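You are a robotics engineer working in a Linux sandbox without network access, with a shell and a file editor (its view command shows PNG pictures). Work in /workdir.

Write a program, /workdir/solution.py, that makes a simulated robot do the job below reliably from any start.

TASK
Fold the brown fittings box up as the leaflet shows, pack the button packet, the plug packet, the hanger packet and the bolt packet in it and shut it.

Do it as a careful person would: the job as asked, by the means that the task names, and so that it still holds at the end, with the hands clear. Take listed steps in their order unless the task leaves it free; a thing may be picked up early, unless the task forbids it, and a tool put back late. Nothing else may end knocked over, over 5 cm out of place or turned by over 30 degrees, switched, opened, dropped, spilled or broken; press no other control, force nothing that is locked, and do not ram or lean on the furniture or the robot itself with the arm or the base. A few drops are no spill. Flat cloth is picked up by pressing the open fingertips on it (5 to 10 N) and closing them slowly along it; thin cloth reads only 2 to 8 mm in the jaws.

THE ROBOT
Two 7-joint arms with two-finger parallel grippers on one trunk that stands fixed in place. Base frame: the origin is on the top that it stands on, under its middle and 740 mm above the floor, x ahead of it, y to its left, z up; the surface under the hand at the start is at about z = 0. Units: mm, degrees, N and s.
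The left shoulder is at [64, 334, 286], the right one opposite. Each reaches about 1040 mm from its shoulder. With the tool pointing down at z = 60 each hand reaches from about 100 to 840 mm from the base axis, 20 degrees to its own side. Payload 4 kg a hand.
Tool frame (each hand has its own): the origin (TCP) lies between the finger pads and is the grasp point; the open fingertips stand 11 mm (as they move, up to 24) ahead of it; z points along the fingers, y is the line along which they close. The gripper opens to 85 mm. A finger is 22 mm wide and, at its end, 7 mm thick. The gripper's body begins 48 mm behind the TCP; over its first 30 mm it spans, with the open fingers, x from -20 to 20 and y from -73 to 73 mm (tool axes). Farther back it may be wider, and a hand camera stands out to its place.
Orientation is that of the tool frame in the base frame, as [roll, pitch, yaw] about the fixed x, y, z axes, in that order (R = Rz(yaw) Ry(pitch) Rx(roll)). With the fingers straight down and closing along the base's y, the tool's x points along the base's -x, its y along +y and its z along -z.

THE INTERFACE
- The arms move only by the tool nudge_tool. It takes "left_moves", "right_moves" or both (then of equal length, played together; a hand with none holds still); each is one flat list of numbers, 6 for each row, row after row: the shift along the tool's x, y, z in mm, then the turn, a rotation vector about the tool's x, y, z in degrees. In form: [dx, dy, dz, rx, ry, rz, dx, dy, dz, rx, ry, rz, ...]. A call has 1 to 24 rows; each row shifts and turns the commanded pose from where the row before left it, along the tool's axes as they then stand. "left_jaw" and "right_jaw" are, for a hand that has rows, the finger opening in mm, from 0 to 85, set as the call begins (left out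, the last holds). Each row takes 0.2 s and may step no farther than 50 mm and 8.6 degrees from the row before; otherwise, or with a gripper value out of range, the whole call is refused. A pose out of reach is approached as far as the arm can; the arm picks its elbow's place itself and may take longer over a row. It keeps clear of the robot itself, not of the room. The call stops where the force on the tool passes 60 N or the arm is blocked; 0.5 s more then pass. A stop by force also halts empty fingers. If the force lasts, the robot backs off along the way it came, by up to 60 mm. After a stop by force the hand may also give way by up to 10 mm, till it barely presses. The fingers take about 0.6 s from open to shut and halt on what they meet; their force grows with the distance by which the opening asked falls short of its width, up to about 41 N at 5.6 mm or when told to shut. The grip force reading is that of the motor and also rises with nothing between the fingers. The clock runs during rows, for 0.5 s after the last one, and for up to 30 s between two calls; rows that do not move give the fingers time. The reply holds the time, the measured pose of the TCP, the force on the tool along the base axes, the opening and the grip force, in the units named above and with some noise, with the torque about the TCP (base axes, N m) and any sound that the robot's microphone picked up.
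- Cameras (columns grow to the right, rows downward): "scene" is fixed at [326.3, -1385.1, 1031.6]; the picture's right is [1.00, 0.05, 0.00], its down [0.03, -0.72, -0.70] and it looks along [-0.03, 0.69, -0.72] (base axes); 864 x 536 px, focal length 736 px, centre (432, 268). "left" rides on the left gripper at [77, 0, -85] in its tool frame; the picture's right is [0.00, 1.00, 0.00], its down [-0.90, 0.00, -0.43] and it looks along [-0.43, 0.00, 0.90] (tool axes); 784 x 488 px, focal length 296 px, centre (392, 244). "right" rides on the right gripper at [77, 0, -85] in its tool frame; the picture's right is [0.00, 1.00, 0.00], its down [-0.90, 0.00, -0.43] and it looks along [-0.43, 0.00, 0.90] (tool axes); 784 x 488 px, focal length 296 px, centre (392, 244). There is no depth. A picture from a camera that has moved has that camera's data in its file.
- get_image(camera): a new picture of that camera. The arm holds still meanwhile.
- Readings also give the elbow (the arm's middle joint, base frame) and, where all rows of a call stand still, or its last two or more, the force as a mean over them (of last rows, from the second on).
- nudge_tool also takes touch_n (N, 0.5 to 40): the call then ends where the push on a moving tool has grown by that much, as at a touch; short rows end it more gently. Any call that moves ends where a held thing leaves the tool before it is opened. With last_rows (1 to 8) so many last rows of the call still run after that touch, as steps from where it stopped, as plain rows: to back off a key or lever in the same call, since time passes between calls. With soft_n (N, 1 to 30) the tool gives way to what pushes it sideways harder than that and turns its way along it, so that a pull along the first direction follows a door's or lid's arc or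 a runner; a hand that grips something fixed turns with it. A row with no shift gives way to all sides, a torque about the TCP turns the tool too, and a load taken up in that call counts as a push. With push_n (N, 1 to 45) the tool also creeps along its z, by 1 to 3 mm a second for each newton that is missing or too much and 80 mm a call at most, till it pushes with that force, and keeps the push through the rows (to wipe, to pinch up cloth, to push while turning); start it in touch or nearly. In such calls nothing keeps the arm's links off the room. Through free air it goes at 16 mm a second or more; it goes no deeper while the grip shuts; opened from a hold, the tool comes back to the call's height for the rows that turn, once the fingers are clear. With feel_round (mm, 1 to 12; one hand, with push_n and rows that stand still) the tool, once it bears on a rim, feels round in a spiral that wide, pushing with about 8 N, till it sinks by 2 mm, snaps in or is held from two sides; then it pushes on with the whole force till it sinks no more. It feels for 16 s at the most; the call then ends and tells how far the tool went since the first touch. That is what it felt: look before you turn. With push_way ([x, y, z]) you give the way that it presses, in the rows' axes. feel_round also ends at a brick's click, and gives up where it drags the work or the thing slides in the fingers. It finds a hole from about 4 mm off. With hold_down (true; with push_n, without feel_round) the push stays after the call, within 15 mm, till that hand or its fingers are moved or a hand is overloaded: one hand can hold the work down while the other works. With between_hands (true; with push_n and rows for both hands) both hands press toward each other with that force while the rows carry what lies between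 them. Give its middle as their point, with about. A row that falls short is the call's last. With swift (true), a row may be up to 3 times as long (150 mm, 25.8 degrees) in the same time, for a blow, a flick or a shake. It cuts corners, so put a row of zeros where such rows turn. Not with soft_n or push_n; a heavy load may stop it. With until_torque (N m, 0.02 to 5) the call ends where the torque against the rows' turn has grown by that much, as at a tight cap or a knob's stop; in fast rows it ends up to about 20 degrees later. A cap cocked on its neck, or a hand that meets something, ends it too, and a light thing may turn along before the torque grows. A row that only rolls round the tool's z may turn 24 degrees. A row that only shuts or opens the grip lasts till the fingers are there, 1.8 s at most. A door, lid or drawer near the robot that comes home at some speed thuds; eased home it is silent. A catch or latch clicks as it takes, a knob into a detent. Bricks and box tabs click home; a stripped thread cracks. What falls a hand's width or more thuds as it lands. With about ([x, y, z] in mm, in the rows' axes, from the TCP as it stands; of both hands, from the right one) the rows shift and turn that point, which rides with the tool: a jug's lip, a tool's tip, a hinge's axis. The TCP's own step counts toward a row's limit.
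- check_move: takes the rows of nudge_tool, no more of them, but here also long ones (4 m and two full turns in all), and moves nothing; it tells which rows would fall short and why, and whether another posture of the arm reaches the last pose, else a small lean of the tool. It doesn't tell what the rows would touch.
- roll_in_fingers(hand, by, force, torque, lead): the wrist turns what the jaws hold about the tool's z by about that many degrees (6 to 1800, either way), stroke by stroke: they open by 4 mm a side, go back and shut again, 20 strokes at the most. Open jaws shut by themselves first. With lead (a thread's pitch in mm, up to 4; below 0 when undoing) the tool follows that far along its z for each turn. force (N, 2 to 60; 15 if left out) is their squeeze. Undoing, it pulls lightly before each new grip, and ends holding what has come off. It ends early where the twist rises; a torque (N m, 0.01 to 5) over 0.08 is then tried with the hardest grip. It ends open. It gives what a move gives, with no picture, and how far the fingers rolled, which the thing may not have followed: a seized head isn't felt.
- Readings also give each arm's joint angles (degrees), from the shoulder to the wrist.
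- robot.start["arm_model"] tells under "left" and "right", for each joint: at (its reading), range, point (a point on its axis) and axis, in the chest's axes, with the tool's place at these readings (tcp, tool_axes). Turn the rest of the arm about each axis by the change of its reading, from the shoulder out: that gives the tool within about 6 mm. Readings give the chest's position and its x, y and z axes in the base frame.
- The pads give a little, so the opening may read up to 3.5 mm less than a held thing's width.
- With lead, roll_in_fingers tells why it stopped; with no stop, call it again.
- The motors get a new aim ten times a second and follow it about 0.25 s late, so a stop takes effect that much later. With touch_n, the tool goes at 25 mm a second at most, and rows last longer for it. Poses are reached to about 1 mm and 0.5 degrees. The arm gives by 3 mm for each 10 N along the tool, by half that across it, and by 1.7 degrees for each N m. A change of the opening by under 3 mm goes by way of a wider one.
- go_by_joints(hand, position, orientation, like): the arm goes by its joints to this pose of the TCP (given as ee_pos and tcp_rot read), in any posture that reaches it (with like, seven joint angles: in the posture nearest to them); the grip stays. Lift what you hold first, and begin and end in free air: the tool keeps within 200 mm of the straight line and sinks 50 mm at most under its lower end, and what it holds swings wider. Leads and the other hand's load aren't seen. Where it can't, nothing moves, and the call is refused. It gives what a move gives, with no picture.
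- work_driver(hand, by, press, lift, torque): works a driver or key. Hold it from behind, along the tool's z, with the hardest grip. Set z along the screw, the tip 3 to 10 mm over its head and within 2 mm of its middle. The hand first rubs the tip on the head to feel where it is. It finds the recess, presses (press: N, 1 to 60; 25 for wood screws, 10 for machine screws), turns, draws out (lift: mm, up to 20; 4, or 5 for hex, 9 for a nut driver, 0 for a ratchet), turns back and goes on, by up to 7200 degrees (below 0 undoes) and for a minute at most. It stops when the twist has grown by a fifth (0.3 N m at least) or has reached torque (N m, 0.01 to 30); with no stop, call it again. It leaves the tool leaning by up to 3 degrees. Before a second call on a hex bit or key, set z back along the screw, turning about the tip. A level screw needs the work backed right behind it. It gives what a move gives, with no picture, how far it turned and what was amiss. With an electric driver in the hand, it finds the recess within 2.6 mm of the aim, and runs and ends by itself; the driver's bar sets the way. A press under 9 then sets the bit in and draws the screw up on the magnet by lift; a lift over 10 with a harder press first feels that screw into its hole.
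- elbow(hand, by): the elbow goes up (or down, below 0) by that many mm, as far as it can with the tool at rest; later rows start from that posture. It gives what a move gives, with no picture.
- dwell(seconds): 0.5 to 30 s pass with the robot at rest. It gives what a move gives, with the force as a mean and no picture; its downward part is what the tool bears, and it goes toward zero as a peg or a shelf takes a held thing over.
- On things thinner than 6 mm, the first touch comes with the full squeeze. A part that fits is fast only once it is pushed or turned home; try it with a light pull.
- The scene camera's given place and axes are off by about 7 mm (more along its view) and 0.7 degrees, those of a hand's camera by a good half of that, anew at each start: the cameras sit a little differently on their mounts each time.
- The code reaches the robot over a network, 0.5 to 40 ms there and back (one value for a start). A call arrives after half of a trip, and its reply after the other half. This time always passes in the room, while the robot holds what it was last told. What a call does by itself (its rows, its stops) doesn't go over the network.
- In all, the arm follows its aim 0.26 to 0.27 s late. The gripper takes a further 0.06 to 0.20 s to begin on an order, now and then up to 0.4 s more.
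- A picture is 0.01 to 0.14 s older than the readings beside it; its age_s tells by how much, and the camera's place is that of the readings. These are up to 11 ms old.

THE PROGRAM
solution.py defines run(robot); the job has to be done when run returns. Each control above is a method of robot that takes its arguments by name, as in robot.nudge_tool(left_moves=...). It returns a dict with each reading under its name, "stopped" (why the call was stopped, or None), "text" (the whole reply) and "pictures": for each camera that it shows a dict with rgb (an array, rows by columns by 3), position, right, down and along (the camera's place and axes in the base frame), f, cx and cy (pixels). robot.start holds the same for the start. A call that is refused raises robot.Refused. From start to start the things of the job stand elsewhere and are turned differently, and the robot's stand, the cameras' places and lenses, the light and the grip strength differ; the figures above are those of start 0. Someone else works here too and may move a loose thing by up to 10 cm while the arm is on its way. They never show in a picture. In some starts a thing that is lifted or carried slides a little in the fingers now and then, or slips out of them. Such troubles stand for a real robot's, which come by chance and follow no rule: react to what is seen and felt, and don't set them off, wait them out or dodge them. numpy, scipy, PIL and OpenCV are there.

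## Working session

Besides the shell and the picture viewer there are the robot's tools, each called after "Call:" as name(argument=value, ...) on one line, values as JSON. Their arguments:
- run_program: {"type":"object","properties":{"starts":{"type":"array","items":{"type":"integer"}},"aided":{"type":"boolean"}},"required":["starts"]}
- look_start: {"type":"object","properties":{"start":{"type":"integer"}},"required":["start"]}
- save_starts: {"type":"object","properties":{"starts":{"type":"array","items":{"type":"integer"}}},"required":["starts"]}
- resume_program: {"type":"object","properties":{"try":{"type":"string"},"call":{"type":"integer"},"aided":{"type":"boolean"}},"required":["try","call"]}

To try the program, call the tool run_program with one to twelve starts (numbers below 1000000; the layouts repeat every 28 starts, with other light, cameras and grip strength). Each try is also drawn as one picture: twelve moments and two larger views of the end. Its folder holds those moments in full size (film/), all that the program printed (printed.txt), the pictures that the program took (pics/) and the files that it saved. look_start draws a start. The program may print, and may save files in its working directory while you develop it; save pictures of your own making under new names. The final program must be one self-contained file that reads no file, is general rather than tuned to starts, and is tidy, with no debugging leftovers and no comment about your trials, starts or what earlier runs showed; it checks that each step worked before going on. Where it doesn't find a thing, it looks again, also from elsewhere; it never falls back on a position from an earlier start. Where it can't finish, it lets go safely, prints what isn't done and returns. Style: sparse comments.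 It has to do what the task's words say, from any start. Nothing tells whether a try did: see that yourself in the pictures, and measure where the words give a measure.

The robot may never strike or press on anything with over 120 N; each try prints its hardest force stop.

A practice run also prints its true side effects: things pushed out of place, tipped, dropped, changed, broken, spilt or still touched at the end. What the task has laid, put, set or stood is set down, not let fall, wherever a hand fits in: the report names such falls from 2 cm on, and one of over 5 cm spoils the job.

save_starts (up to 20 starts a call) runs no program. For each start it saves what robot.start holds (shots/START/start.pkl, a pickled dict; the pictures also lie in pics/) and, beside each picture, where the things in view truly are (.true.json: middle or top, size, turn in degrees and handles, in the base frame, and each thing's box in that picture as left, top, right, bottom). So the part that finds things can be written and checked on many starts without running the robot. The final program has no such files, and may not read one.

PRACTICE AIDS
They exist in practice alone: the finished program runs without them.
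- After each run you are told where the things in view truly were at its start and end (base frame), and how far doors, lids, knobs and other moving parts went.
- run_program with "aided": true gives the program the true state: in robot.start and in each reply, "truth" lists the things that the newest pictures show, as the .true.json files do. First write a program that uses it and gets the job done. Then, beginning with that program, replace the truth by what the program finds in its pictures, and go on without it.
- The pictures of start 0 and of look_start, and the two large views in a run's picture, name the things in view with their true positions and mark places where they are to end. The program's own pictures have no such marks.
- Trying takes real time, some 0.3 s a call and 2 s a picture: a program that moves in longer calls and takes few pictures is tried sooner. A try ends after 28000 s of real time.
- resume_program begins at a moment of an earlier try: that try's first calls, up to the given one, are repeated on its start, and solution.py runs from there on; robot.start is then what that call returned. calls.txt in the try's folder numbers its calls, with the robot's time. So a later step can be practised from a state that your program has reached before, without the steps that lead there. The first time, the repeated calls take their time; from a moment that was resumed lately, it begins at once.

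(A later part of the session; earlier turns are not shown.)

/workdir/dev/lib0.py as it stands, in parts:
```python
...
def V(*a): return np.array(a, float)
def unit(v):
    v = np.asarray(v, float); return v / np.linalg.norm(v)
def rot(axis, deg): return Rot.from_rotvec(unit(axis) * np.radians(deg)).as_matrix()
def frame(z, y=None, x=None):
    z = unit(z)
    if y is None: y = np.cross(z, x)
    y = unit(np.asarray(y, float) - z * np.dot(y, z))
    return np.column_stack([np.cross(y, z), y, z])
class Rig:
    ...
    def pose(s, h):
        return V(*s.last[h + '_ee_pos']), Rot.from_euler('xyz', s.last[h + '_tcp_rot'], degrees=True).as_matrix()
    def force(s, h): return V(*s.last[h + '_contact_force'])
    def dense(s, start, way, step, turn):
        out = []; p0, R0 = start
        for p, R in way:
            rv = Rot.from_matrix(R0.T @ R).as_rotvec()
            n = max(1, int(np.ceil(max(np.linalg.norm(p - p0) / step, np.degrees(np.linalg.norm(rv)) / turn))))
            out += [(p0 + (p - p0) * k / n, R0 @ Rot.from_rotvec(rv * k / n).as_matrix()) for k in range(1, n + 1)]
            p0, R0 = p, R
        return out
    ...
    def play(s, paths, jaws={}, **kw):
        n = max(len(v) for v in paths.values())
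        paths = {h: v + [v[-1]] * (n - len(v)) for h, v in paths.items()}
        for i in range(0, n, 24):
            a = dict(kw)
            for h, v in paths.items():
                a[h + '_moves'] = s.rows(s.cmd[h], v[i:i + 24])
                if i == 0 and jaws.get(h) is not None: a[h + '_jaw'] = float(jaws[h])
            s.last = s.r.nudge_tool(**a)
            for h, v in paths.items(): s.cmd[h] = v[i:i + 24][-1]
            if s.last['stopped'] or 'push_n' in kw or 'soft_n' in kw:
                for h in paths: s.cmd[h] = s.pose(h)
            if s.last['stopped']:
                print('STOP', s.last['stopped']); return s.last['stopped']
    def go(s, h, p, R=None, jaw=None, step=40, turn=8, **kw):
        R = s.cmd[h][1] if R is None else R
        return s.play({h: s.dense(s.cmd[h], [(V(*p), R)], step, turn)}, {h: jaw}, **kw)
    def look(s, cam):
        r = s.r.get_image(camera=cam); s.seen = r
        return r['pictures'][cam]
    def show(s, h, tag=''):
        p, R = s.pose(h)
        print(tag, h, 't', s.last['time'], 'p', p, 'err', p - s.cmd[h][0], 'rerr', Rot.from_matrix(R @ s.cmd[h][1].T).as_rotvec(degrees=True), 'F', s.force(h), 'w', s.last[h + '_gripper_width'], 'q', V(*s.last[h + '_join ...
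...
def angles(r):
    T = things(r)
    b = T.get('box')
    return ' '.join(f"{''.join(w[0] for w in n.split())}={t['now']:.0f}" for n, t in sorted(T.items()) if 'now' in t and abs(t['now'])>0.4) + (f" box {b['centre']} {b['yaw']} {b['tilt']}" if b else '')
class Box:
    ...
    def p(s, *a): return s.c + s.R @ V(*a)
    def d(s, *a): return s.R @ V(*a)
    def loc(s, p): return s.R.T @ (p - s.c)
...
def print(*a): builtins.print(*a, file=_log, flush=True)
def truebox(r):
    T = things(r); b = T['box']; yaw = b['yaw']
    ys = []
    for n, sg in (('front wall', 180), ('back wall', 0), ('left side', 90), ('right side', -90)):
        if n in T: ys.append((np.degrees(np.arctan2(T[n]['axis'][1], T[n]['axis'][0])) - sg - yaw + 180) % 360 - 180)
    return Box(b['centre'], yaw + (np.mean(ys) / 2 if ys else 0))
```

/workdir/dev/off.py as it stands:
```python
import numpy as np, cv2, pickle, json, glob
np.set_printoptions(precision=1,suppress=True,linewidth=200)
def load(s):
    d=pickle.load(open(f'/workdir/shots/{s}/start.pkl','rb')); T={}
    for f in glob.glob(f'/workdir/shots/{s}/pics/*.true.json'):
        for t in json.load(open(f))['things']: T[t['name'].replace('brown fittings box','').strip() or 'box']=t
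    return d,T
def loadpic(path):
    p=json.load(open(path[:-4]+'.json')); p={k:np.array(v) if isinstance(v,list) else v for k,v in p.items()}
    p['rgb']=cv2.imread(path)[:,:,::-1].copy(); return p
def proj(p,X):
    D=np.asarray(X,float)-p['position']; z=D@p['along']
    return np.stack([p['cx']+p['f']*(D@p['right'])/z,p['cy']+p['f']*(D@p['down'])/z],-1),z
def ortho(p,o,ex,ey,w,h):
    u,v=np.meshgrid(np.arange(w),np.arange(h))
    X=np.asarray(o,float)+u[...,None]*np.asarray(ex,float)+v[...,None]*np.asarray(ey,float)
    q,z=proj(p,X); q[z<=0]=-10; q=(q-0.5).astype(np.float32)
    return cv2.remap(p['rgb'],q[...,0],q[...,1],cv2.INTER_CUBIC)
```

```bash
cd /workdir; ./last
```

```text
006_start27
 right t 41.9 p [250.1  15.5  80.6] err [ 0.2 -1.8 -1.1] rerr [-0.6 -0.1 -0.4] F [-0.9 -1.   0.7] w 0.3 q [ 31.5  29.4 -26.4 136.5 -11.   -5.5 137.6]
 t 44.5 tip [30.4 50.1  5. ] err [0. 0. 0.] F [ 0.8 -0.2  2.1]  box [272.0, 82.0, 2.0] -170.0 0
 t 46.0 tip [30.3 50.   3.5] err [0. 0. 0.] F [ 3.2  4.3 25.3]  box [272.0, 82.0, 2.0] -170.0 0
 left t 48.7 p [400.2 449.3 249.3] err [ 0.2 -0.7 -0.7] rerr [-0.1 -0.2 -0.2] F [-0.8  0.3  0.2] w 0.0 q [-20.4  10.8  -0.9 105.8   0.   63.3 -80.5]
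 left t 51.8 p [415.2 137.8 125.8] err [ 0.9 -0.3  1.8] rerr [ 0.  -0.1  0.1] F [-1.4  0.6 -0.2] w 0.0 q [  20.6   27.   -10.6  109.7    7.1   43.8 -135.4]
table t 55.6 tip [-149.8  -30.9    0. ] err [0. 0. 0.] F [ 0.4 -0.1  1.1]  box [272.0, 82.0, 2.0] -170.0 0
-150 t 57.9 tip [-149.4  -29.3    0. ] err [0.6 0.7 0.3] F [-0.6  0.2  0.6]  box [272.0, 82.0, 2.0] -170.0 0
-149 t 59.4 tip [-149.   -28.9   -0.1] err [0.1 1.1 0.2] F [-1.9  0.3  2.4]  box [272.0, 82.0, 2.0] -170.0 0
-148 t 60.9 tip [-149.   -28.9   -0.1] err [-0.9  1.1  0.2] F [-1.4 -0.4  2.2]  box [272.0, 82.0, 2.0] -170.0 0
-147 t 62.4 tip [-147.   -28.3    0. ] err [0.1 1.7 0.3] F [ 0.6 -0.1  0.3]  box [272.0, 82.0, 2.0] -170.0 0
-146 t 64.0 tip [-146.1  -28.5   -0.2] err [-0.1  1.5  0.1] F [-2.1  0.4  1.9]  box [272.0, 82.0, 2.0] -170.0 0
-145 t 65.5 tip [-145.7  -28.7   -0.2] err [-0.6  1.3  0.1] F [-1.2 -0.1  2.6]  box [272.0, 82.0, 2.0] -170.0 0
-144 t 67.0 tip [-145.3  -28.9   -0.1] err [-1.2  1.1  0.2] F [-3.2  0.7 -0.3]  box [272.0, 82.0, 2.0] -170.0 0
-143 t 68.5 tip [-145.2  -29.1    0. ] err [-2.   0.9  0.3] F [-5.5  0.2  0.4]  box [272.0, 82.0, 2.0] -170.0 0
-142 t 70.1 tip [-145.1  -29.1   -0.1] err [-2.8  0.9  0.2] F [-6.3 -0.8  2. ]  box [272.0, 82.0, 2.0] -170.0 0
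1 t 71.6 tip [-144.9  -29.2    0.1] err [-2.7  0.8 -0.2] F [-5.4 -0.8 -0.1]  box [272.0, 82.0, 2.0] -170.0 0
2 t 73.1 tip [-144.8  -29.5    1. ] err [-2.7  0.5  0.1] F [-5.6 -0.5 -0.2] ls=1 box [272.0, 83.0, 2.0] -170.0 0
4 t 74.6 tip [-144.8  -29.6    1.3] err [-2.8  0.5 -0.8] F [-5.  -0.9 -1.1] ls=2 box [272.0, 83.0, 2.0] -170.0 0
7 t 76.2 tip [-144.4  -29.8    3.6] err [-2.6  0.2 -0.3] F [-5.7 -1.1 -1.3] ls=4 box [272.0, 83.0, 2.0] -170.0 0
10 t 77.7 tip [-144.   -30.     5.5] err [-2.6 -0.  -0.1] F [-6.8 -0.8 -2.2] ls=6 box [272.0, 83.0, 2.0] -170.0 0
15 t 79.4 tip [-143.4  -30.2    7.7] err [-3.  -0.1 -0.8] F [-6.7 -1.7 -1.6] ls=9 box [272.0, 83.0, 2.0] -170.0 0
20 t 81.1 tip [-142.5  -30.3   11.3] err [-3.4 -0.3 -0.6] F [-8.5 -1.6 -1.6] ls=12 box [271.0, 83.0, 2.0] -170.0 0
25 t 83.0 tip [-140.7  -31.4   15.1] err [-3.5 -1.3 -1.1] F [-9.8 -1.7 -1.6] ls=17 box [271.0, 83.0, 2.0] -169.0 0
30 t 85.0 tip [-134.9  -28.8   20.1] err [ 0.   1.2 -0.2] F [0.4 0.4 0.2] ls=3 box [271.0, 83.0, 2.0] -169.0 0
35 t 86.9 tip [-133.   -28.1   24.3] err [-0.6  1.9  0. ] F [0.  0.  0.3] ls=3 box [271.0, 83.0, 2.0] -169.0 0
40 t 88.8 tip [-130.2  -28.7   27.9] err [-0.6  1.3 -0.1] F [-0.4 -0.7  0.1] ls=3 box [271.0, 83.0, 2.0] -169.0 0
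45 t 90.8 tip [-127.5  -28.4   30.8] err [-1.1  1.6 -0.6] F [ 0.4 -0.5 -0.5] ls=3 box [271.0, 83.0, 2.0] -169.0 0
-120 t 92.9 tip [-121.5  -28.5   34.5] err [-1.5  1.5 -0.5] F [ 0.7 -0.2 -0.4] ls=3 box [271.0, 83.0, 2.0] -169.0 0
-114 t 95.0 tip [-115.   -29.1   34.1] err [-1.   0.9 -0.9] F [-0.6 -0.6  0.2] ls=3 box [271.0, 83.0, 2.0] -169.0 0
-108 t 96.9 tip [-108.7  -29.4   34.2] err [-0.6  0.6 -0.8] F [0.3 0.1 0.2] ls=3 box [271.0, 83.0, 2.0] -169.0 0
-102 t 99.1 tip [-103.5  -28.8   35. ] err [-1.4  1.2  0. ] F [-0.1 -0.9  0.1] ls=3 box [271.0, 83.0, 2.0] -169.0 0
-96 t 101.0 tip [-97.  -28.5  34.9] err [-1.   1.5 -0.1] F [ 0.3  0.5 -0.3] ls=3 box [271.0, 83.0, 2.0] -169.0 0
-90 t 103.1 tip [-90.2 -28.5  34.1] err [-0.2  1.5 -0.9] F [ 0.5 -0.5  0.2] ls=3 box [271.0, 83.0, 2.0] -169.0 0
-84 t 105.0 tip [-84.8 -28.5  33.9] err [-0.8  1.5 -1.1] F [0.6 0.5 0.9] ls=3 box [271.0, 83.0, 2.0] -169.0 0
-90 t 107.0 tip [-90.  -28.7  34.2] err [ 0.1  1.3 -0.8] F [-0.1 -0.5  0.1] ls=3 box [271.0, 83.0, 2.0] -169.0 0
-98 t 109.3 tip [-97.8 -28.5  34.3] err [ 0.2  1.5 -0.7] F [-0.2 -0.7  0.8] ls=3 box [271.0, 83.0, 2.0] -169.0 0
-106 t 111.4 tip [-106.1  -29.7   34.1] err [-0.   0.3 -0.9] F [ 0.3 -0.2  0. ] ls=3 box [271.0, 83.0, 2.0] -169.0 0
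-114 t 113.5 tip [-114.1  -29.4   34.3] err [-0.1  0.6 -0.7] F [ 0.3 -1.2  0.8] ls=3 box [271.0, 83.0, 2.0] -169.0 0
-122 t 115.7 tip [-122.3  -28.9   34.7] err [-0.3  1.1 -0.3] F [-0.  -0.2  0.3] ls=3 box [271.0, 84.0, 2.0] -169.0 0
-130 t 117.8 tip [-130.3  -29.3   34.3] err [-0.2  0.7 -0.7] F [0.1 0.1 0.2] ls=3 box [271.0, 84.0, 2.0] -169.0 0
-138 t 120.1 tip [-137.9  -28.9   34.4] err [ 0.1  1.1 -0.6] F [-1.2 -0.7  0.5] ls=3 box [271.0, 84.0, 2.0] -169.0 0
-146 t 122.2 tip [-145.9  -29.3   34.9] err [ 0.1  0.7 -0.1] F [ 0.5 -0.9  0.1] ls=3 box [271.0, 84.0, 2.0] -169.0 0
 t 142.7 tip [-145.9  -29.3   34.9] err [ 0.1  0.7 -0.1] F [0.5 0.2 0.3] ls=3 box [271.0, 84.0, 2.0] -169.0 0
ls=3 box [271.0, 84.0, 2.0] -169.0 0
```

```bash
cd /workdir
cat > dev/t1.py <<'E'
def run(robot):
    g = Rig(robot)
    g.look('scene')
    B = truebox(g.seen)
    h='right'
    for y in (-110,20,230):
        Rc = np.column_stack([B.d(0,-1,0),B.d(-1,0,0),V(0,0,-1)])
        Rt = np.column_stack([V(0,1,0),unit([-.9,0,-.43]),unit([-.43,0,.9])])
        R = Rc@Rt.T
        g.go(h,B.p(20,y,150)-R@V(77,0,-85),R); g.show(h)
        g.look(h)
    print(B.c,B.R[:,0]*1000, json.dumps(g.seen['truth']))
    g.go('left',V(300,120,260),frame([0,-1,-.45],y=[1,0,0])); g.show('left')
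    for yaw,jaw in ((0,85),(0,0),(90,0),(90,85),(90,40)):
        g.go(h,V(300,-20,130),rot([0,0,1],yaw)@frame([0,0,-1],y=[0,1,0]),jaw=jaw); g.last=robot.dwell(seconds=1); g.show(h)
        g.look('left')
E
cat dev/lib0.py dev/t1.py > solution.py
```

```text
(no output)
```

Call:
resume_program(try="005_start27", call=35, aided=true)

```text
start 27: the program ran to its end; ended at 65 s after 23 calls; force stops 0; side effects: none; picture: runs/007_start27/film.png
truly, at the start (base frame, mm): brown fittings box middle [234.0, 205.0, 2.0], turned -170.0 degrees; button packet middle [348.0, 463.0, 10.0], turned 152.0 degrees; brown fittings box inside top [235.0, 203.0, 3.0], turned -170.0 degrees; plug packet middle [191.0, 644.0, 9.0], turned -29.0 degrees; hanger packet middle [385.0, 687.0, 9.0], turned -126.0 degrees; bolt packet middle [236.0, 515.0, 9.0], turned -16.0 degrees; brown fittings box left lid wing middle [372.0, 11.0, 2.0], turned to 0.0 degrees (shut 90.0, open 0.0); brown fittings box left back ear middle [364.0, 118.0, 2.0], turned to 0.0 degrees (shut 90.0, open 0.0); brown fittings box lid middle [270.0, -3.0, 2.0], turned to 0.0 degrees (shut 90.0, open 0.0); brown fittings box back wall middle [253.0, 98.0, 2.0], turned to -0.0 degrees (shut 90.0, open 0.0); brown fittings box left side middle [346.0, 224.0, 2.0], turned to -0.0 degrees (shut 90.0, open 0.0); brown fittings box lid flap middle [287.0, -100.0, 2.0], turned to 0.0 degrees (shut 90.0, open 0.0); brown fittings box right lid wing middle [170.0, -24.0, 2.0], turned to 0.0 degrees (shut 90.0, open 0.0); brown fittings box right back ear middle [141.0, 80.0, 2.0], turned to 0.0 degrees (shut 90.0, open 0.0); brown fittings box left front ear middle [328.0, 330.0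, 2.0], turned to -0.0 degrees (shut 90.0, open 0.0); brown fittings box right side middle [123.0, 186.0, 2.0], turned to -0.0 degrees (shut 90.0, open 0.0)
truly, at the end (base frame, mm): brown fittings box middle [272.0, 82.0, 2.0], turned -170.0 degrees; button packet middle [348.0, 463.0, 10.0], turned 152.0 degrees; brown fittings box inside top [272.0, 80.0, 3.0], turned -170.0 degrees; plug packet middle [191.0, 644.0, 9.0], turned -29.0 degrees; hanger packet middle [385.0, 687.0, 9.0], turned -126.0 degrees; bolt packet middle [236.0, 515.0, 9.0], turned -16.0 degrees; brown fittings box back wall middle [291.0, -25.0, 2.0], turned to -0.0 degrees (shut 90.0, open 0.0); brown fittings box left back ear middle [402.0, -4.0, 2.0], turned to 0.2 degrees (shut 90.0, open 0.0); brown fittings box lid middle [309.0, -126.0, 2.0], turned to 0.0 degrees (shut 90.0, open 0.0); brown fittings box right back ear middle [180.0, -44.0, 2.0], turned to 0.1 degrees (shut 90.0, open 0.0); brown fittings box left lid wing middle [411.0, -111.0, 2.0], turned to 0.1 degrees (shut 90.0, open 0.0); brown fittings box left side middle [383.0, 102.0, 2.0], turned to 0.2 degrees (shut 90.0, open 0.0); brown fittings box right lid wing middle [209.0, -147.0, 2.0], turned to 0.1 degrees (shut 90.0, open 0.0); brown fittings box right side middle [161.0, 62.0, 2.0], turned to 0.1 degrees (shut 90.0, open 0.0); brown fittings box lid flap middle [326.0, -223.0, 2.0], turned to 0.0 degrees (shut 90.0, open 0.0); brown fittings box front wall middle [253.0, 189.0, 2.0], turned to 0.0 degrees (shut 90.0, open 0.0)
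truly, parts that move: brown fittings box left lid wing turns from 90 (shut) to 0 (open) degrees: 0 at the start, 0 to 0.1 on the way, 0.1 at the end; brown fittings box left back ear turns from 90 (shut) to 0 (open) degrees: 0 at the start, 0 to 0.2 on the way, 0.2 at the end; brown fittings box lid turns from 90 (shut) to 0 (open) degrees: 0 at the start, 0 to 0 on the way, 0 at the end; brown fittings box back wall turns from 90 (shut) to 0 (open) degrees: -0 at the start, -0 to -0 on the way, -0 at the end; brown fittings box left side turns from 90 (shut) to 0 (open) degrees: -0 at the start, -0 to 0.2 on the way, 0.2 at the end; brown fittings box lid flap turns from 90 (shut) to 0 (open) degrees: 0 at the start, 0 to 0 on the way, 0 at the end; brown fittings box right lid wing turns from 90 (shut) to 0 (open) degrees: 0 at the start, 0 to 0.1 on the way, 0.1 at the end; brown fittings box right back ear turns from 90 (shut) to 0 (open) degrees: 0 at the start, 0 to 0.1 on the way, 0.1 at the end
```

```bash
cd /workdir; ./last; ls runs/007*/pics/*.png
```

```text
007_start27
 right t 42.1 p [264.9 191.8  37.7] err [-0.2 -0.7 -2.4] rerr [-0.5  0.2 -0.2] F [1.2 0.9 0. ] w 85.2 q [ 52.5  63.8 -14.2  58.   -6.9  76.1 131.8]
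 right t 43.4 p [286.7  63.   38.4] err [-1.5 -1.6 -1.7] rerr [-0.2  0.  -0.4] F [0.5 0.5 0.8] w 85.2 q [ 40.9  53.4 -14.6  83.7  -5.7  63.5 141.4]
 right t 45.3 p [ 322.5 -142.5   40.8] err [-2.9 -0.4  0.7] rerr [-0.3  0.  -0.4] F [-0.2  0.1  1. ] w 85.2 q [ 20.6  44.2 -11.1 106.   -0.9  54.5 160.2]
[272.  82.   0.] [-984.2 -177.2    0. ] [{"name": "brown fittings box", "centre": [272.0, 82.0, 2.0], "size": [173.0, 163.0, 3.0], "yaw": -170.0, "tilt": 0, "foot_top_z": [0.0, 3.0]}, {"name": "button
 left t 48.9 p [300.5 119.4 262.1] err [ 0.5 -0.6  2.1] rerr [-0.   0.  -0.2] F [ 0.4  0.7 -0.4] w 85.1 q [-17.4  19.4  -0.8 139.7 -65.5  73.  -21.1]
 right t 51.7 p [298.5 -18.6 130.6] err [-1.5  1.4  0.6] rerr [-0.1  0.2 -0.3] F [ 0.   0.4 -0.5] w 85.2 q [ 48.7  25.   -4.8 111.5   2.7  43.9 124.7]
 right t 54.8 p [298.5 -18.6 130.5] err [-1.5  1.4  0.5] rerr [-0.1  0.2 -0.3] F [ 0.4 -0.8  0. ] w 0.0 q [ 48.7  25.   -4.8 111.5   2.7  43.9 124.7]
 right t 59.2 p [300.2 -18.9 128.8] err [ 0.2  1.1 -1.2] rerr [-0.3  0.1 -0.2] F [-0.3  0.5 -0.6] w 0.0 q [ 12.3  40.8 -61.7 110.1  43.4  56.8 175.4]
 right t 62.2 p [300.2 -18.9 128.7] err [ 0.2  1.1 -1.3] rerr [-0.3  0.1 -0.2] F [ 0.3 -0.8 -0.3] w 85.2 q [ 12.3  40.8 -61.7 110.1  43.4  56.8 175.4]
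 right t 64.9 p [300.2 -18.9 128.7] err [ 0.2  1.1 -1.3] rerr [-0.3  0.1 -0.2] F [-0.5  0.7  0.2] w 39.9 q [ 12.3  40.8 -61.7 110.1  43.4  56.8 175.4]
runs/007_start27/pics/044_scene.png
runs/007_start27/pics/046_right.png
runs/007_start27/pics/048_right.png
runs/007_start27/pics/051_right.png
runs/007_start27/pics/056_left.png
runs/007_start27/pics/059_left.png
runs/007_start27/pics/063_left.png
runs/007_start27/pics/066_left.png
runs/007_start27/pics/070_left.png
```

```bash
cd /workdir; python3 - <<'E'
import sys; sys.path.insert(0,'/workdir/dev')
from off import *
d='runs/007_start27/pics/'
a=np.radians(-169.8); ex=np.array([np.cos(a),np.sin(a),0]); ey=np.array([-ex[1],ex[0],0]); c=np.array([272,82,3.])
k=1/3
O=[ortho(loadpic(d+f+'_right.png'),c-ex*150-ey*210,ey*k,ex*k,1680,900) for f in('046','048','051')]
im=O[1].copy(); im[:,:480]=O[0][:,:480]; im[:,990:]=O[2][:,990:]
for y in range(-200,351,50):
    u=int((y+210)*3); cv2.line(im,(u,0),(u,12),(255,0,0)); cv2.putText(im,str(y),(u+2,22),0,.4,(255,0,0))
    for x in range(-150,151,50): cv2.drawMarker(im,(u,int((x+150)*3)),(255,0,0),0,7)
cv2.imwrite('pics/v.png',im[:,:,::-1])
ims=[]
for f in ('056','059','063','066'):
    im=ortho(loadpic(d+f+'_left.png'),(300+130,-19,129+230),(-.625,0,0),(0,0,-.625),416,432)
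    im=(255*(im/255.)**.55).astype(np.uint8)
    for x in range(-100,101,50):
        for z in range(0,201,50): cv2.drawMarker(im,(int((130-x)*1.6),int((230-z)*1.6)),(255,0,0),0,7)
    ims.append(im)
cv2.imwrite('pics/v2.png',np.hstack(ims)[:,:,::-1])
E
```

```text
(no output)
```

View /workdir/pics/v.png

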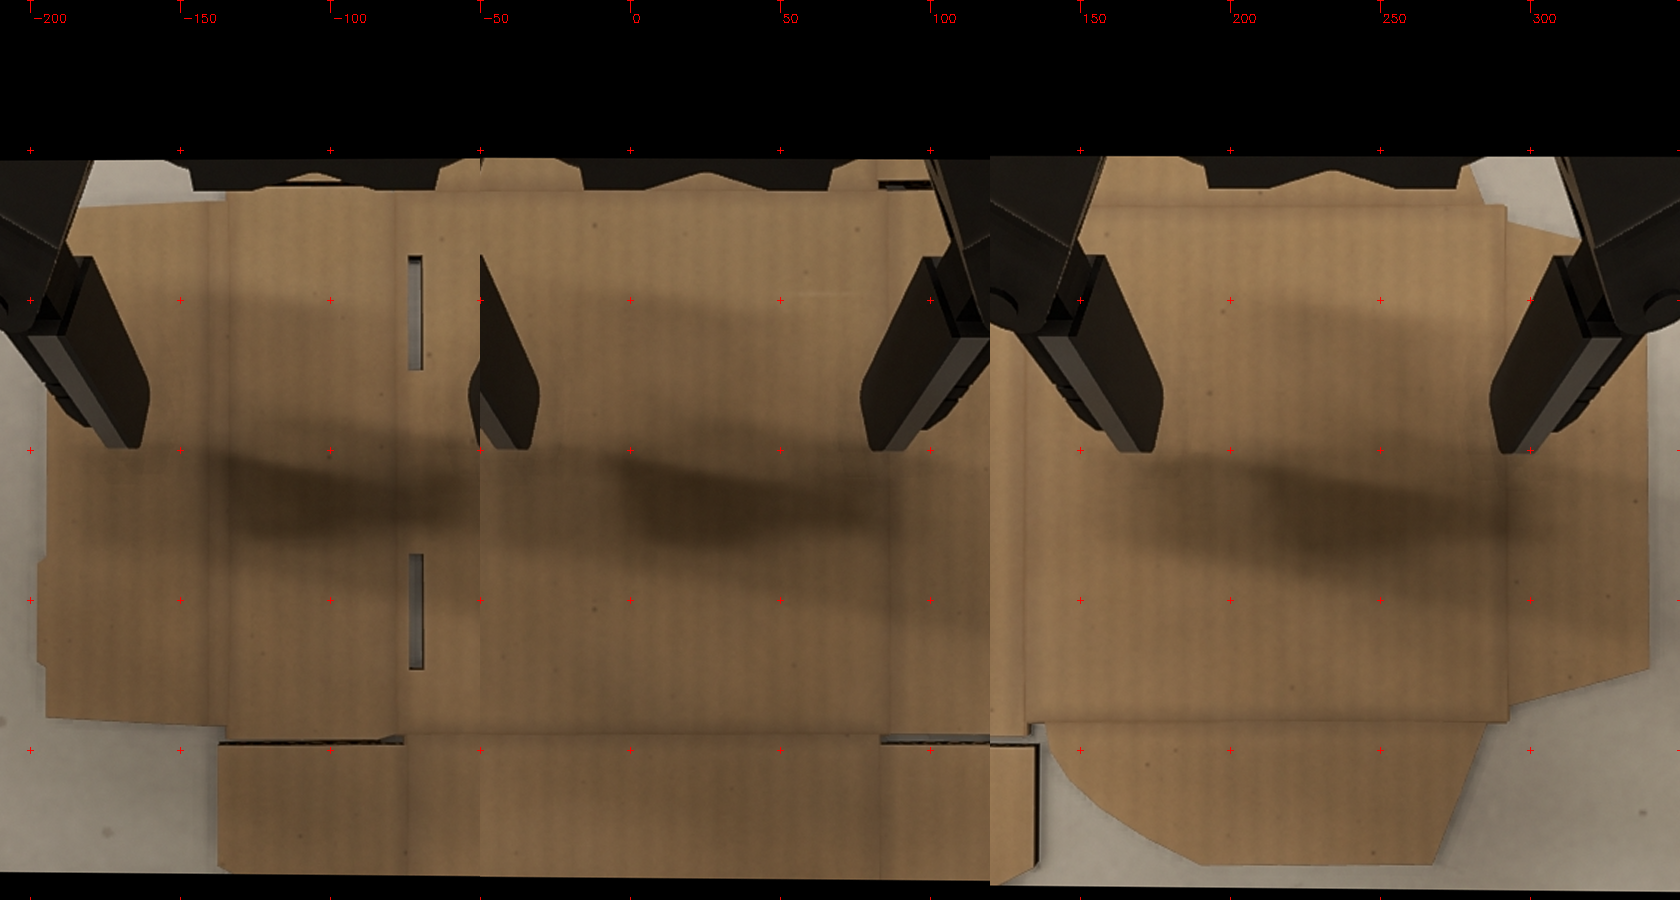

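View /workdir/pics/v2.png

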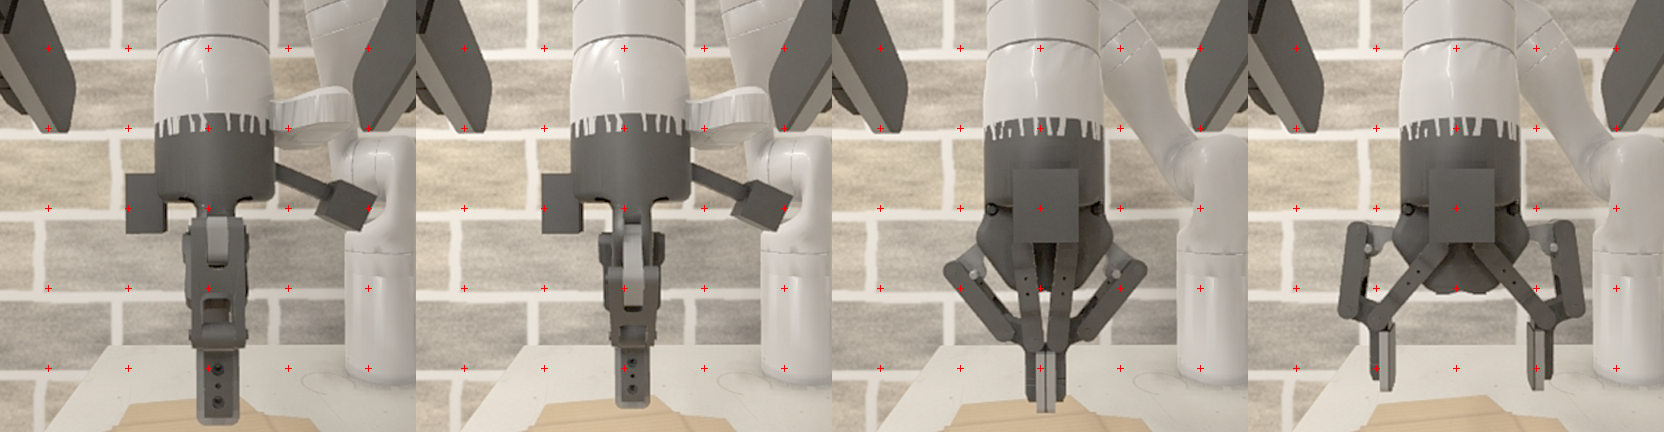

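```bash
cd /workdir
cat > dev/h1.py <<'E'
class T:
    def __init__(s,robot):
        s.g=Rig(robot); s.g.look('scene'); s.B=truebox(s.g.seen); s.robot=robot
    def rep(s,h,tag=''):
        g,B=s.g,s.B; p,R=g.pose(h)
        print(tag,'tip',B.loc(p+R[:,2]*24),'e',B.R.T@(p-g.cmd[h][0]),'F',B.R.T@g.force(h),angles(g.last))
    def P(s,h,p,R=None):
        R=s.g.cmd[h][1] if R is None else R
        return (s.B.p(*p)-R[:,2]*24,R)
    def mv(s,h,*ps,R=None,step=30,hold=0,jaw=None,turn=8,**kw):
        g=s.g; w=[s.P(h,p,R) for p in ps]
        return g.play({h:g.dense(g.cmd[h],w,step,turn)+[w[-1]]*hold},{h:jaw},**kw)
    def F(s,z,x): return frame(s.B.d(*z),x=s.B.d(*x))
    def hold(s,h,x,y,R,n=30,z=0,top=80):
        s.mv(h,(x,y,top),R=R,jaw=0); s.mv(h,(x,y,z+10)); s.mv(h,(x,y,z),step=2,touch_n=3)
        s.g.play({h:[s.g.cmd[h]]*5},push_n=n,push_way=list(R.T@V(0,0,-1)),hold_down=True); s.rep(h,'hold')
    def tip(s,h):
        p,R=s.g.pose(h); return s.B.loc(p+R[:,2]*24)
E
cat > dev/t1.py <<'E'
def run(robot):
    t=T(robot); g=t.g; B=t.B
    t.hold('right',45,30,frame(B.d(-.1,-.4,-1), x=g.cmd['right'][1][:,0]))
    h='left'; R=t.F((0,0,-1),(-1,0,0))
    g.go(h,V(400,450,250),t.F((0,0,-1),(0,-1,0)),jaw=0); g.show(h)
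    g.last=robot.go_by_joints(hand=h,position=list(B.p(-160,-30,150)),orientation=list(Rot.from_matrix(R).as_euler('xyz',degrees=True))); g.cmd[h]=(B.p(-160,-30,150),R); g.show(h)
    t.mv(h,(-156,-30,8)); t.mv(h,(-156,-30,-5),step=1,touch_n=2); t.rep(h,'table'); z0=t.tip(h)[2]
    t.mv(h,(-140,-30,z0),step=1,touch_n=6); t.rep(h,'edge'); x0=t.tip(h)[0]
    t.mv(h,(x0+4,-30,z0),step=2,hold=3); t.rep(h,'press')
    arc=lambda a,r=53.3-4:(x0+53.3-r*np.cos(np.radians(a)),-30,z0+r*np.sin(np.radians(a)))
    for a in (10,20,30,40):
        t.mv(h,arc(a-5),arc(a)); t.rep(h,a)
    t.mv(h,(-165,-30,35),(-165,-30,3)); t.rep(h,'rel')
    t.mv(h,(-146,-30,3),(-130,-30,22),(-120,-30,28),step=4,hold=3); t.rep(h,'2nd')
    t.mv(h,(-150,-30,28)); t.rep(h,'rel')
    for x in (-108,-98,-92,-86,-80):
        t.mv(h,(x,-30,30),step=4,hold=4); t.rep(h,x)
        t.mv(h,(x-30,-30,30),step=5); t.rep(h,'  rel')
    for i in range(3): g.last=robot.dwell(seconds=30); t.rep(h,'dwell')
    g.look('scene'); g.look('left')
    t.mv(h,(-115,-120,20))
    for a in (30,60,90,100,110,120):
        pts=[(-86.5+38*np.sin(np.radians(b))-11*np.cos(np.radians(b)),-78.2-38*np.cos(np.radians(b))-11*np.sin(np.radians(b)),20) for b in range(a-40,a+1,5)]
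        t.mv(h,*pts,hold=4); t.rep(h,f'ear {a}')
        t.mv(h,*pts[::-1]); t.rep(h,'  rel')
    g.look('scene'); g.look('left')
E
cat dev/lib0.py dev/h1.py dev/t1.py > solution.py
```

```text
(no output)
```

Call:
resume_program(try="005_start27", call=35, aided=true)

```text
start 27: the program ran to its end; ended at 220 s after 48 calls; force stops 0; side effects: fittings box is still touched; picture: runs/008_start27/film.png
truly, at the start (base frame, mm): brown fittings box middle [234.0, 205.0, 2.0], turned -170.0 degrees; button packet middle [348.0, 463.0, 10.0], turned 152.0 degrees; brown fittings box inside top [235.0, 203.0, 3.0], turned -170.0 degrees; plug packet middle [191.0, 644.0, 9.0], turned -29.0 degrees; hanger packet middle [385.0, 687.0, 9.0], turned -126.0 degrees; bolt packet middle [236.0, 515.0, 9.0], turned -16.0 degrees; brown fittings box left lid wing middle [372.0, 11.0, 2.0], turned to 0.0 degrees (shut 90.0, open 0.0); brown fittings box left back ear middle [364.0, 118.0, 2.0], turned to 0.0 degrees (shut 90.0, open 0.0); brown fittings box lid middle [270.0, -3.0, 2.0], turned to 0.0 degrees (shut 90.0, open 0.0); brown fittings box back wall middle [253.0, 98.0, 2.0], turned to -0.0 degrees (shut 90.0, open 0.0); brown fittings box left side middle [346.0, 224.0, 2.0], turned to -0.0 degrees (shut 90.0, open 0.0); brown fittings box lid flap middle [287.0, -100.0, 2.0], turned to 0.0 degrees (shut 90.0, open 0.0); brown fittings box right lid wing middle [170.0, -24.0, 2.0], turned to 0.0 degrees (shut 90.0, open 0.0); brown fittings box right back ear middle [141.0, 80.0, 2.0], turned to 0.0 degrees (shut 90.0, open 0.0); brown fittings box left front ear middle [328.0, 330.0, 2.0], turned to -0.0 degrees (shut 90.0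, open 0.0); brown fittings box right side middle [123.0, 186.0, 2.0], turned to -0.0 degrees (shut 90.0, open 0.0)
truly, at the end (base frame, mm): brown fittings box middle [273.0, 84.0, 2.0], turned -170.0 degrees; button packet middle [348.0, 463.0, 10.0], turned 152.0 degrees; brown fittings box inside top [273.0, 82.0, 3.0], turned -170.0 degrees; plug packet middle [191.0, 644.0, 9.0], turned -29.0 degrees; hanger packet middle [385.0, 687.0, 9.0], turned -126.0 degrees; bolt packet middle [236.0, 515.0, 9.0], turned -16.0 degrees; brown fittings box front wall middle [254.0, 191.0, 2.0], turned to 0.0 degrees (shut 90.0, open 0.0); brown fittings box left front ear middle [365.0, 210.0, 2.0], turned to -0.0 degrees (shut 90.0, open 0.0); brown fittings box wall top middle [249.0, 220.0, 2.0], turned to -0.0 degrees (shut 90.0, open 0.0); brown fittings box right side middle [161.0, 64.0, 2.0], turned to 0.2 degrees (shut 90.0, open 0.0); brown fittings box back wall middle [292.0, -22.0, 2.0], turned to 0.2 degrees (shut 90.0, open 0.0); brown fittings box right back ear middle [180.0, -42.0, 2.0], turned to 0.3 degrees (shut 90.0, open 0.0); brown fittings box inner wall middle [243.0, 249.0, 2.0], turned to -0.0 degrees (shut 90.0, open 0.0); brown fittings box left side middle [384.0, 104.0, 2.0], turned to 0.0 degrees (shut 90.0, open 0.0); brown fittings box right front ear middle [143.0, 170.0, 2.0], turned to -0.0 degrees (shut 90.0, open 0.0); brown fittings box left back ear middle [403.0, -2.0, 2.0], turned to 0.2 degrees (shut 90.0, open 0.0)
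truly, parts that move: brown fittings box left lid wing turns from 90 (shut) to 0 (open) degrees: 0 at the start, 0 to 0.1 on the way, 0.1 at the end; brown fittings box left back ear turns from 90 (shut) to 0 (open) degrees: 0 at the start, 0 to 0.2 on the way, 0.2 at the end; brown fittings box lid turns from 90 (shut) to 0 (open) degrees: 0 at the start, -0.2 to 0 on the way, -0.2 at the end; brown fittings box back wall turns from 90 (shut) to 0 (open) degrees: -0 at the start, -0 to 0.2 on the way, 0.2 at the end; brown fittings box left side turns from 90 (shut) to 0 (open) degrees: -0 at the start, -0 to 8.3 on the way, 0 at the end; brown fittings box lid flap turns from 90 (shut) to 0 (open) degrees: 0 at the start, 0 to 0 on the way, 0 at the end; brown fittings box right lid wing turns from 90 (shut) to 0 (open) degrees: 0 at the start, 0 to 0.1 on the way, 0.1 at the end; brown fittings box right back ear turns from 90 (shut) to 0 (open) degrees: 0 at the start, 0 to 0.3 on the way, 0.3 at the end
```

```bash
cd /workdir; ./last
```

```text
008_start27
hold tip [45.5 30.7  3. ] e [0. 0. 0.] F [ 4.4  5.6 32.2]  box [272.0, 82.0, 2.0] -170.0 0
 left t 48.5 p [400.2 450.  249.1] err [ 0.2  0.  -0.9] rerr [ 0.1 -0.1 -0.1] F [-1.   0.2 -0.1] w 0.0 q [-20.3  10.8  -0.8 105.7   0.2  63.3 -80.7]
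 left t 50.5 p [424.1 139.6 149.3] err [-0.1 -0.3 -0.7] rerr [ 0.1  0.  -0.2] F [-1.3  0.5 -0.3] w 0.0 q [  7.   28.  -28.7 106.1  17.1  50.3 -54. ]
table tip [-155.3  -30.     0. ] e [0. 0. 0.] F [ 0.4 -0.1  1. ]  box [272.0, 82.0, 2.0] -170.0 0
edge tip [-150.6  -29.5    0. ] e [0. 0. 0.] F [-1.7  0.1  0. ]  box [272.0, 82.0, 2.0] -170.0 0
press tip [-150.6  -30.5    0.2] e [-4.  -0.5  0.2] F [-7.5 -0.3  0.4]  box [272.0, 82.0, 2.0] -170.0 0
10 tip [-149.6  -31.1    7.7] e [-3.7 -1.  -0.9] F [-6.8  0.5 -2.2] ls=8 box [272.0, 82.0, 2.0] -170.0 0
20 tip [-143.   -31.5   16.1] e [ 0.4 -1.4 -0.8] F [-0.4  0.6 -0.6]  box [272.0, 83.0, 2.0] -170.0 0
30 tip [-140.5  -30.1   24.8] e [-0.6 -0.   0.2] F [ 0.4  0.  -0.1]  box [272.0, 83.0, 2.0] -170.0 0
40 tip [-134.9  -31.2   31.4] e [ 0.  -1.1 -0.3] F [-0.2  0.8 -0.3]  box [272.0, 83.0, 2.0] -170.0 0
rel tip [-164.4  -30.8    2.8] e [ 0.5 -0.7 -0.2] F [-0.4  0.2 -0.1]  box [272.0, 83.0, 2.0] -170.0 0
2nd tip [-120.2  -31.    27.9] e [-0.4 -0.9 -0.1] F [0.4 0.4 0.7]  box [272.0, 83.0, 2.0] -170.0 0
rel tip [-150.1  -31.    26.2] e [-0.3 -0.9 -1.8] F [-0.6  0.   0.7]  box [272.0, 83.0, 2.0] -170.0 0
-108 tip [-108.9  -30.2   29.4] e [-1.  -0.1 -0.6] F [ 0.5 -0.1  0. ]  box [272.0, 83.0, 2.0] -170.0 0
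  rel tip [-138.5  -30.7   29.9] e [-0.7 -0.7 -0.1] F [0.  0.  0.6]  box [272.0, 83.0, 2.0] -170.0 0
-98 tip [-99.6 -31.3  29.5] e [-1.8 -1.3 -0.5] F [ 0.  -0.4 -0.1]  box [272.0, 83.0, 2.0] -170.0 0
  rel tip [-128.5  -30.5   29.5] e [-0.7 -0.4 -0.5] F [-0.2 -0.1  0.4]  box [272.0, 83.0, 2.0] -170.0 0
-92 tip [-93.5 -30.   30. ] e [-1.7  0.1  0. ] F [-0.8  0.7  0.6]  box [272.0, 83.0, 2.0] -170.0 0
  rel tip [-123.5  -30.9   29.4] e [-1.7 -0.8 -0.6] F [-0.6 -0.3  0.4]  box [272.0, 83.0, 2.0] -170.0 0
-86 tip [-87.4 -30.1  29. ] e [-1.6 -0.  -1. ] F [-0.1  0.  -0.3]  box [272.0, 83.0, 2.0] -170.0 0
  rel tip [-117.4  -31.3   30.2] e [-1.6 -1.2  0.2] F [-0.7 -0.1 -0.4]  box [272.0, 83.0, 2.0] -170.0 0
-80 tip [-81.1 -31.4  29.2] e [-1.2 -1.4 -0.8] F [-0.4  0.3  0.6]  box [272.0, 83.0, 2.0] -170.0 0
  rel tip [-110.8  -30.6   29.6] e [-1.  -0.6 -0.4] F [-0.2  0.4  0.2]  box [272.0, 83.0, 2.0] -170.0 0
dwell tip [-110.4  -30.7   29.7] e [-0.6 -0.6 -0.3] F [ 0.5 -0.3 -0.1]  box [272.0, 83.0, 2.0] -170.0 0
dwell tip [-110.4  -30.7   29.7] e [-0.6 -0.6 -0.3] F [0.1 0.7 0. ]  box [272.0, 84.0, 2.0] -170.0 0
dwell tip [-110.4  -30.7   29.7] e [-0.6 -0.6 -0.3] F [-1.2  0.1  0.3]  box [273.0, 84.0, 2.0] -170.0 0
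ear 30 tip [ -77.4 -117.    20.1] e [-0.5 -0.4  0.1] F [-0.   0.4  0.1]  box [273.0, 84.0, 2.0] -170.0 0
  rel tip [-104.  -114.7   19.9] e [-0.2 -0.9 -0.1] F [-0.7 -0.1  0.4]  box [273.0, 84.0, 2.0] -170.0 0
ear 60 tip [ -59.5 -107.5   20.6] e [-0.6 -0.7  0.6] F [-0.6 -0.4  0.4]  box [273.0, 84.0, 2.0] -170.0 0
  rel tip [ -84.1 -119.3   20.2] e [-0.4 -1.5  0.2] F [ 0.2 -0.1  0. ]  box [273.0, 84.0, 2.0] -170.0 0
ear 90 tip [-49.4 -88.8  20.3] e [-1.1  0.5  0.3] F [-0.6  0.1 -0.5]  box [273.0, 84.0, 2.0] -170.0 0
  rel tip [ -66.  -111.4   19.9] e [-1.7 -0.3 -0.1] F [-0.3 -0.   0.5]  box [273.0, 84.0, 2.0] -170.0 0
ear 100 tip [-47.7 -82.5  20.1] e [-0.7  0.1  0.1] F [ 0.6 -0.2 -0.7]  box [273.0, 84.0, 2.0] -170.0 0
  rel tip [ -59.5 -107.    20.5] e [-0.6 -0.2  0.5] F [-0.8 -0.5 -0.3]  box [273.0, 84.0, 2.0] -170.0 0
ear 110 tip [-48.4 -76.8  20.8] e [-1.5 -1.2  0.8] F [-0.7 -0.3 -0.3]  box [273.0, 84.0, 2.0] -170.0 0
  rel tip [ -55.3 -102.7   20.1] e [-0.9 -1.1  0.1] F [-0.2 -0.7  0.8]  box [273.0, 84.0, 2.0] -170.0 0
ear 120 tip [-49.  -69.7  20. ] e [-1.1 -0.9  0. ] F [-0.3  0.2  0.1]  box [273.0, 84.0, 2.0] -170.0 0
  rel tip [-52.1 -96.3  20.7] e [-1.3 -0.6  0.7] F [ 0.2 -0.   1.3]  box [273.0, 84.0, 2.0] -170.0 0
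```

```bash
cd /workdir && head -50 runs/008_start27/calls.txt | tail -16 | tr '\n' ';'; python3 - <<'E'
s=open('dev/t1.py').read()
a=s.index("    t.mv(h,(x0+4"); b=s.index("    t.mv(h,(-165,-30,35)")
s=s[:a]+'''    way=list(R.T@B.d(1,0,0))
    t.mv(h,(x0+3,-30,z0),hold=5,push_n=15,push_way=way); t.rep(h,'press'); t.rep('right')
    for z in (8,16,24):
        t.mv(h,t.tip(h)+V(0,0,8),step=4,push_n=15,push_way=way); t.rep(h,z)
'''+s[b:]
s=s.replace("t.mv(h,(-165,-30,35),(-165,-30,3));","t.mv(h,(-175,-30,35),hold=2); g.cmd[h]=(g.pose(h)[0],R); t.mv(h,(-165,-30,3));")
open('dev/t1.py','w').write(s)
s=open('dev/lib0.py').read()
s=s.replace("for h in paths: s.cmd[h] = s.pose(h)","for h in paths: s.cmd[h] = (s.pose(h)[0], s.cmd[h][1])")
open('dev/lib0.py','w').write(s)
E
cat dev/lib0.py dev/h1.py dev/t1.py > solution.py
```

```text
35 40.2 s nudge_tool;36 40.2 s get_image;37 41.7 s nudge_tool;38 42.9 s nudge_tool;39 44.2 s nudge_tool;40 45.7 s nudge_tool;41 48.5 s nudge_tool;42 50.5 s go_by_joints;43 51.9 s nudge_tool;44 54.5 s nudge_tool;45 57.1 s nudge_tool;46 58.8 s nudge_tool;47 59.7 s nudge_tool;48 60.7 s nudge_tool;49 61.6 s nudge_tool;50 62.5 s nudge_tool;
```

Call:
resume_program(try="005_start27", call=35, aided=true)

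```text
start 27: the program ran to its end; ended at 220 s after 48 calls; force stops 0; side effects: fittings box is still touched; picture: runs/009_start27/film.png
truly, at the start (base frame, mm): brown fittings box middle [234.0, 205.0, 2.0], turned -170.0 degrees; button packet middle [348.0, 463.0, 10.0], turned 152.0 degrees; brown fittings box inside top [235.0, 203.0, 3.0], turned -170.0 degrees; plug packet middle [191.0, 644.0, 9.0], turned -29.0 degrees; hanger packet middle [385.0, 687.0, 9.0], turned -126.0 degrees; bolt packet middle [236.0, 515.0, 9.0], turned -16.0 degrees; brown fittings box left lid wing middle [372.0, 11.0, 2.0], turned to 0.0 degrees (shut 90.0, open 0.0); brown fittings box left back ear middle [364.0, 118.0, 2.0], turned to 0.0 degrees (shut 90.0, open 0.0); brown fittings box lid middle [270.0, -3.0, 2.0], turned to 0.0 degrees (shut 90.0, open 0.0); brown fittings box back wall middle [253.0, 98.0, 2.0], turned to -0.0 degrees (shut 90.0, open 0.0); brown fittings box left side middle [346.0, 224.0, 2.0], turned to -0.0 degrees (shut 90.0, open 0.0); brown fittings box lid flap middle [287.0, -100.0, 2.0], turned to 0.0 degrees (shut 90.0, open 0.0); brown fittings box right lid wing middle [170.0, -24.0, 2.0], turned to 0.0 degrees (shut 90.0, open 0.0); brown fittings box right back ear middle [141.0, 80.0, 2.0], turned to 0.0 degrees (shut 90.0, open 0.0); brown fittings box left front ear middle [328.0, 330.0, 2.0], turned to -0.0 degrees (shut 90.0, open 0.0); brown fittings box right side middle [123.0, 186.0, 2.0], turned to -0.0 degrees (shut 90.0, open 0.0)
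truly, at the end (base frame, mm): brown fittings box middle [272.0, 85.0, 2.0], turned -169.0 degrees; button packet middle [348.0, 463.0, 10.0], turned 152.0 degrees; brown fittings box inside top [272.0, 83.0, 3.0], turned -169.0 degrees; plug packet middle [191.0, 644.0, 9.0], turned -29.0 degrees; hanger packet middle [385.0, 687.0, 9.0], turned -126.0 degrees; bolt packet middle [236.0, 515.0, 9.0], turned -16.0 degrees; brown fittings box left front ear middle [361.0, 211.0, 11.0], turned to -1.6 degrees (shut 90.0, open 0.0); brown fittings box front wall middle [252.0, 191.0, 2.0], turned to -0.0 degrees (shut 90.0, open 0.0); brown fittings box right side middle [161.0, 64.0, 2.0], turned to 0.2 degrees (shut 90.0, open 0.0); brown fittings box wall top middle [246.0, 220.0, 2.0], turned to -0.0 degrees (shut 90.0, open 0.0); brown fittings box back wall middle [292.0, -22.0, 2.0], turned to 0.2 degrees (shut 90.0, open 0.0); brown fittings box right back ear middle [181.0, -42.0, 2.0], turned to 0.2 degrees (shut 90.0, open 0.0); brown fittings box inner wall middle [241.0, 249.0, 2.0], turned to -0.0 degrees (shut 90.0, open 0.0); brown fittings box left side middle [381.0, 105.0, 12.0], turned to 23.5 degrees (shut 90.0, open 0.0); brown fittings box right front ear middle [141.0, 169.0, 2.0], turned to -0.0 degrees (shut 90.0, open 0.0); brown fittings box left back ear middle [401.0, 0.0, 12.0], turned to 0.1 degrees (shut 90.0, open 0.0)
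truly, parts that move: brown fittings box left lid wing turns from 90 (shut) to 0 (open) degrees: 0 at the start, 0 to 0.1 on the way, 0.1 at the end; brown fittings box left back ear turns from 90 (shut) to 0 (open) degrees: 0 at the start, 0 to 0.2 on the way, 0.1 at the end; brown fittings box lid turns from 90 (shut) to 0 (open) degrees: 0 at the start, -0.1 to 0 on the way, -0.1 at the end; brown fittings box back wall turns from 90 (shut) to 0 (open) degrees: -0 at the start, -0 to 0.2 on the way, 0.2 at the end; brown fittings box left side turns from 90 (shut) to 0 (open) degrees: -0 at the start, -0 to 56.9 on the way, 23.5 at the end; brown fittings box lid flap turns from 90 (shut) to 0 (open) degrees: 0 at the start, 0 to 0 on the way, 0 at the end; brown fittings box right lid wing turns from 90 (shut) to 0 (open) degrees: 0 at the start, 0 to 0.1 on the way, 0.1 at the end; brown fittings box right back ear turns from 90 (shut) to 0 (open) degrees: 0 at the start, 0 to 0.2 on the way, 0.2 at the end
```

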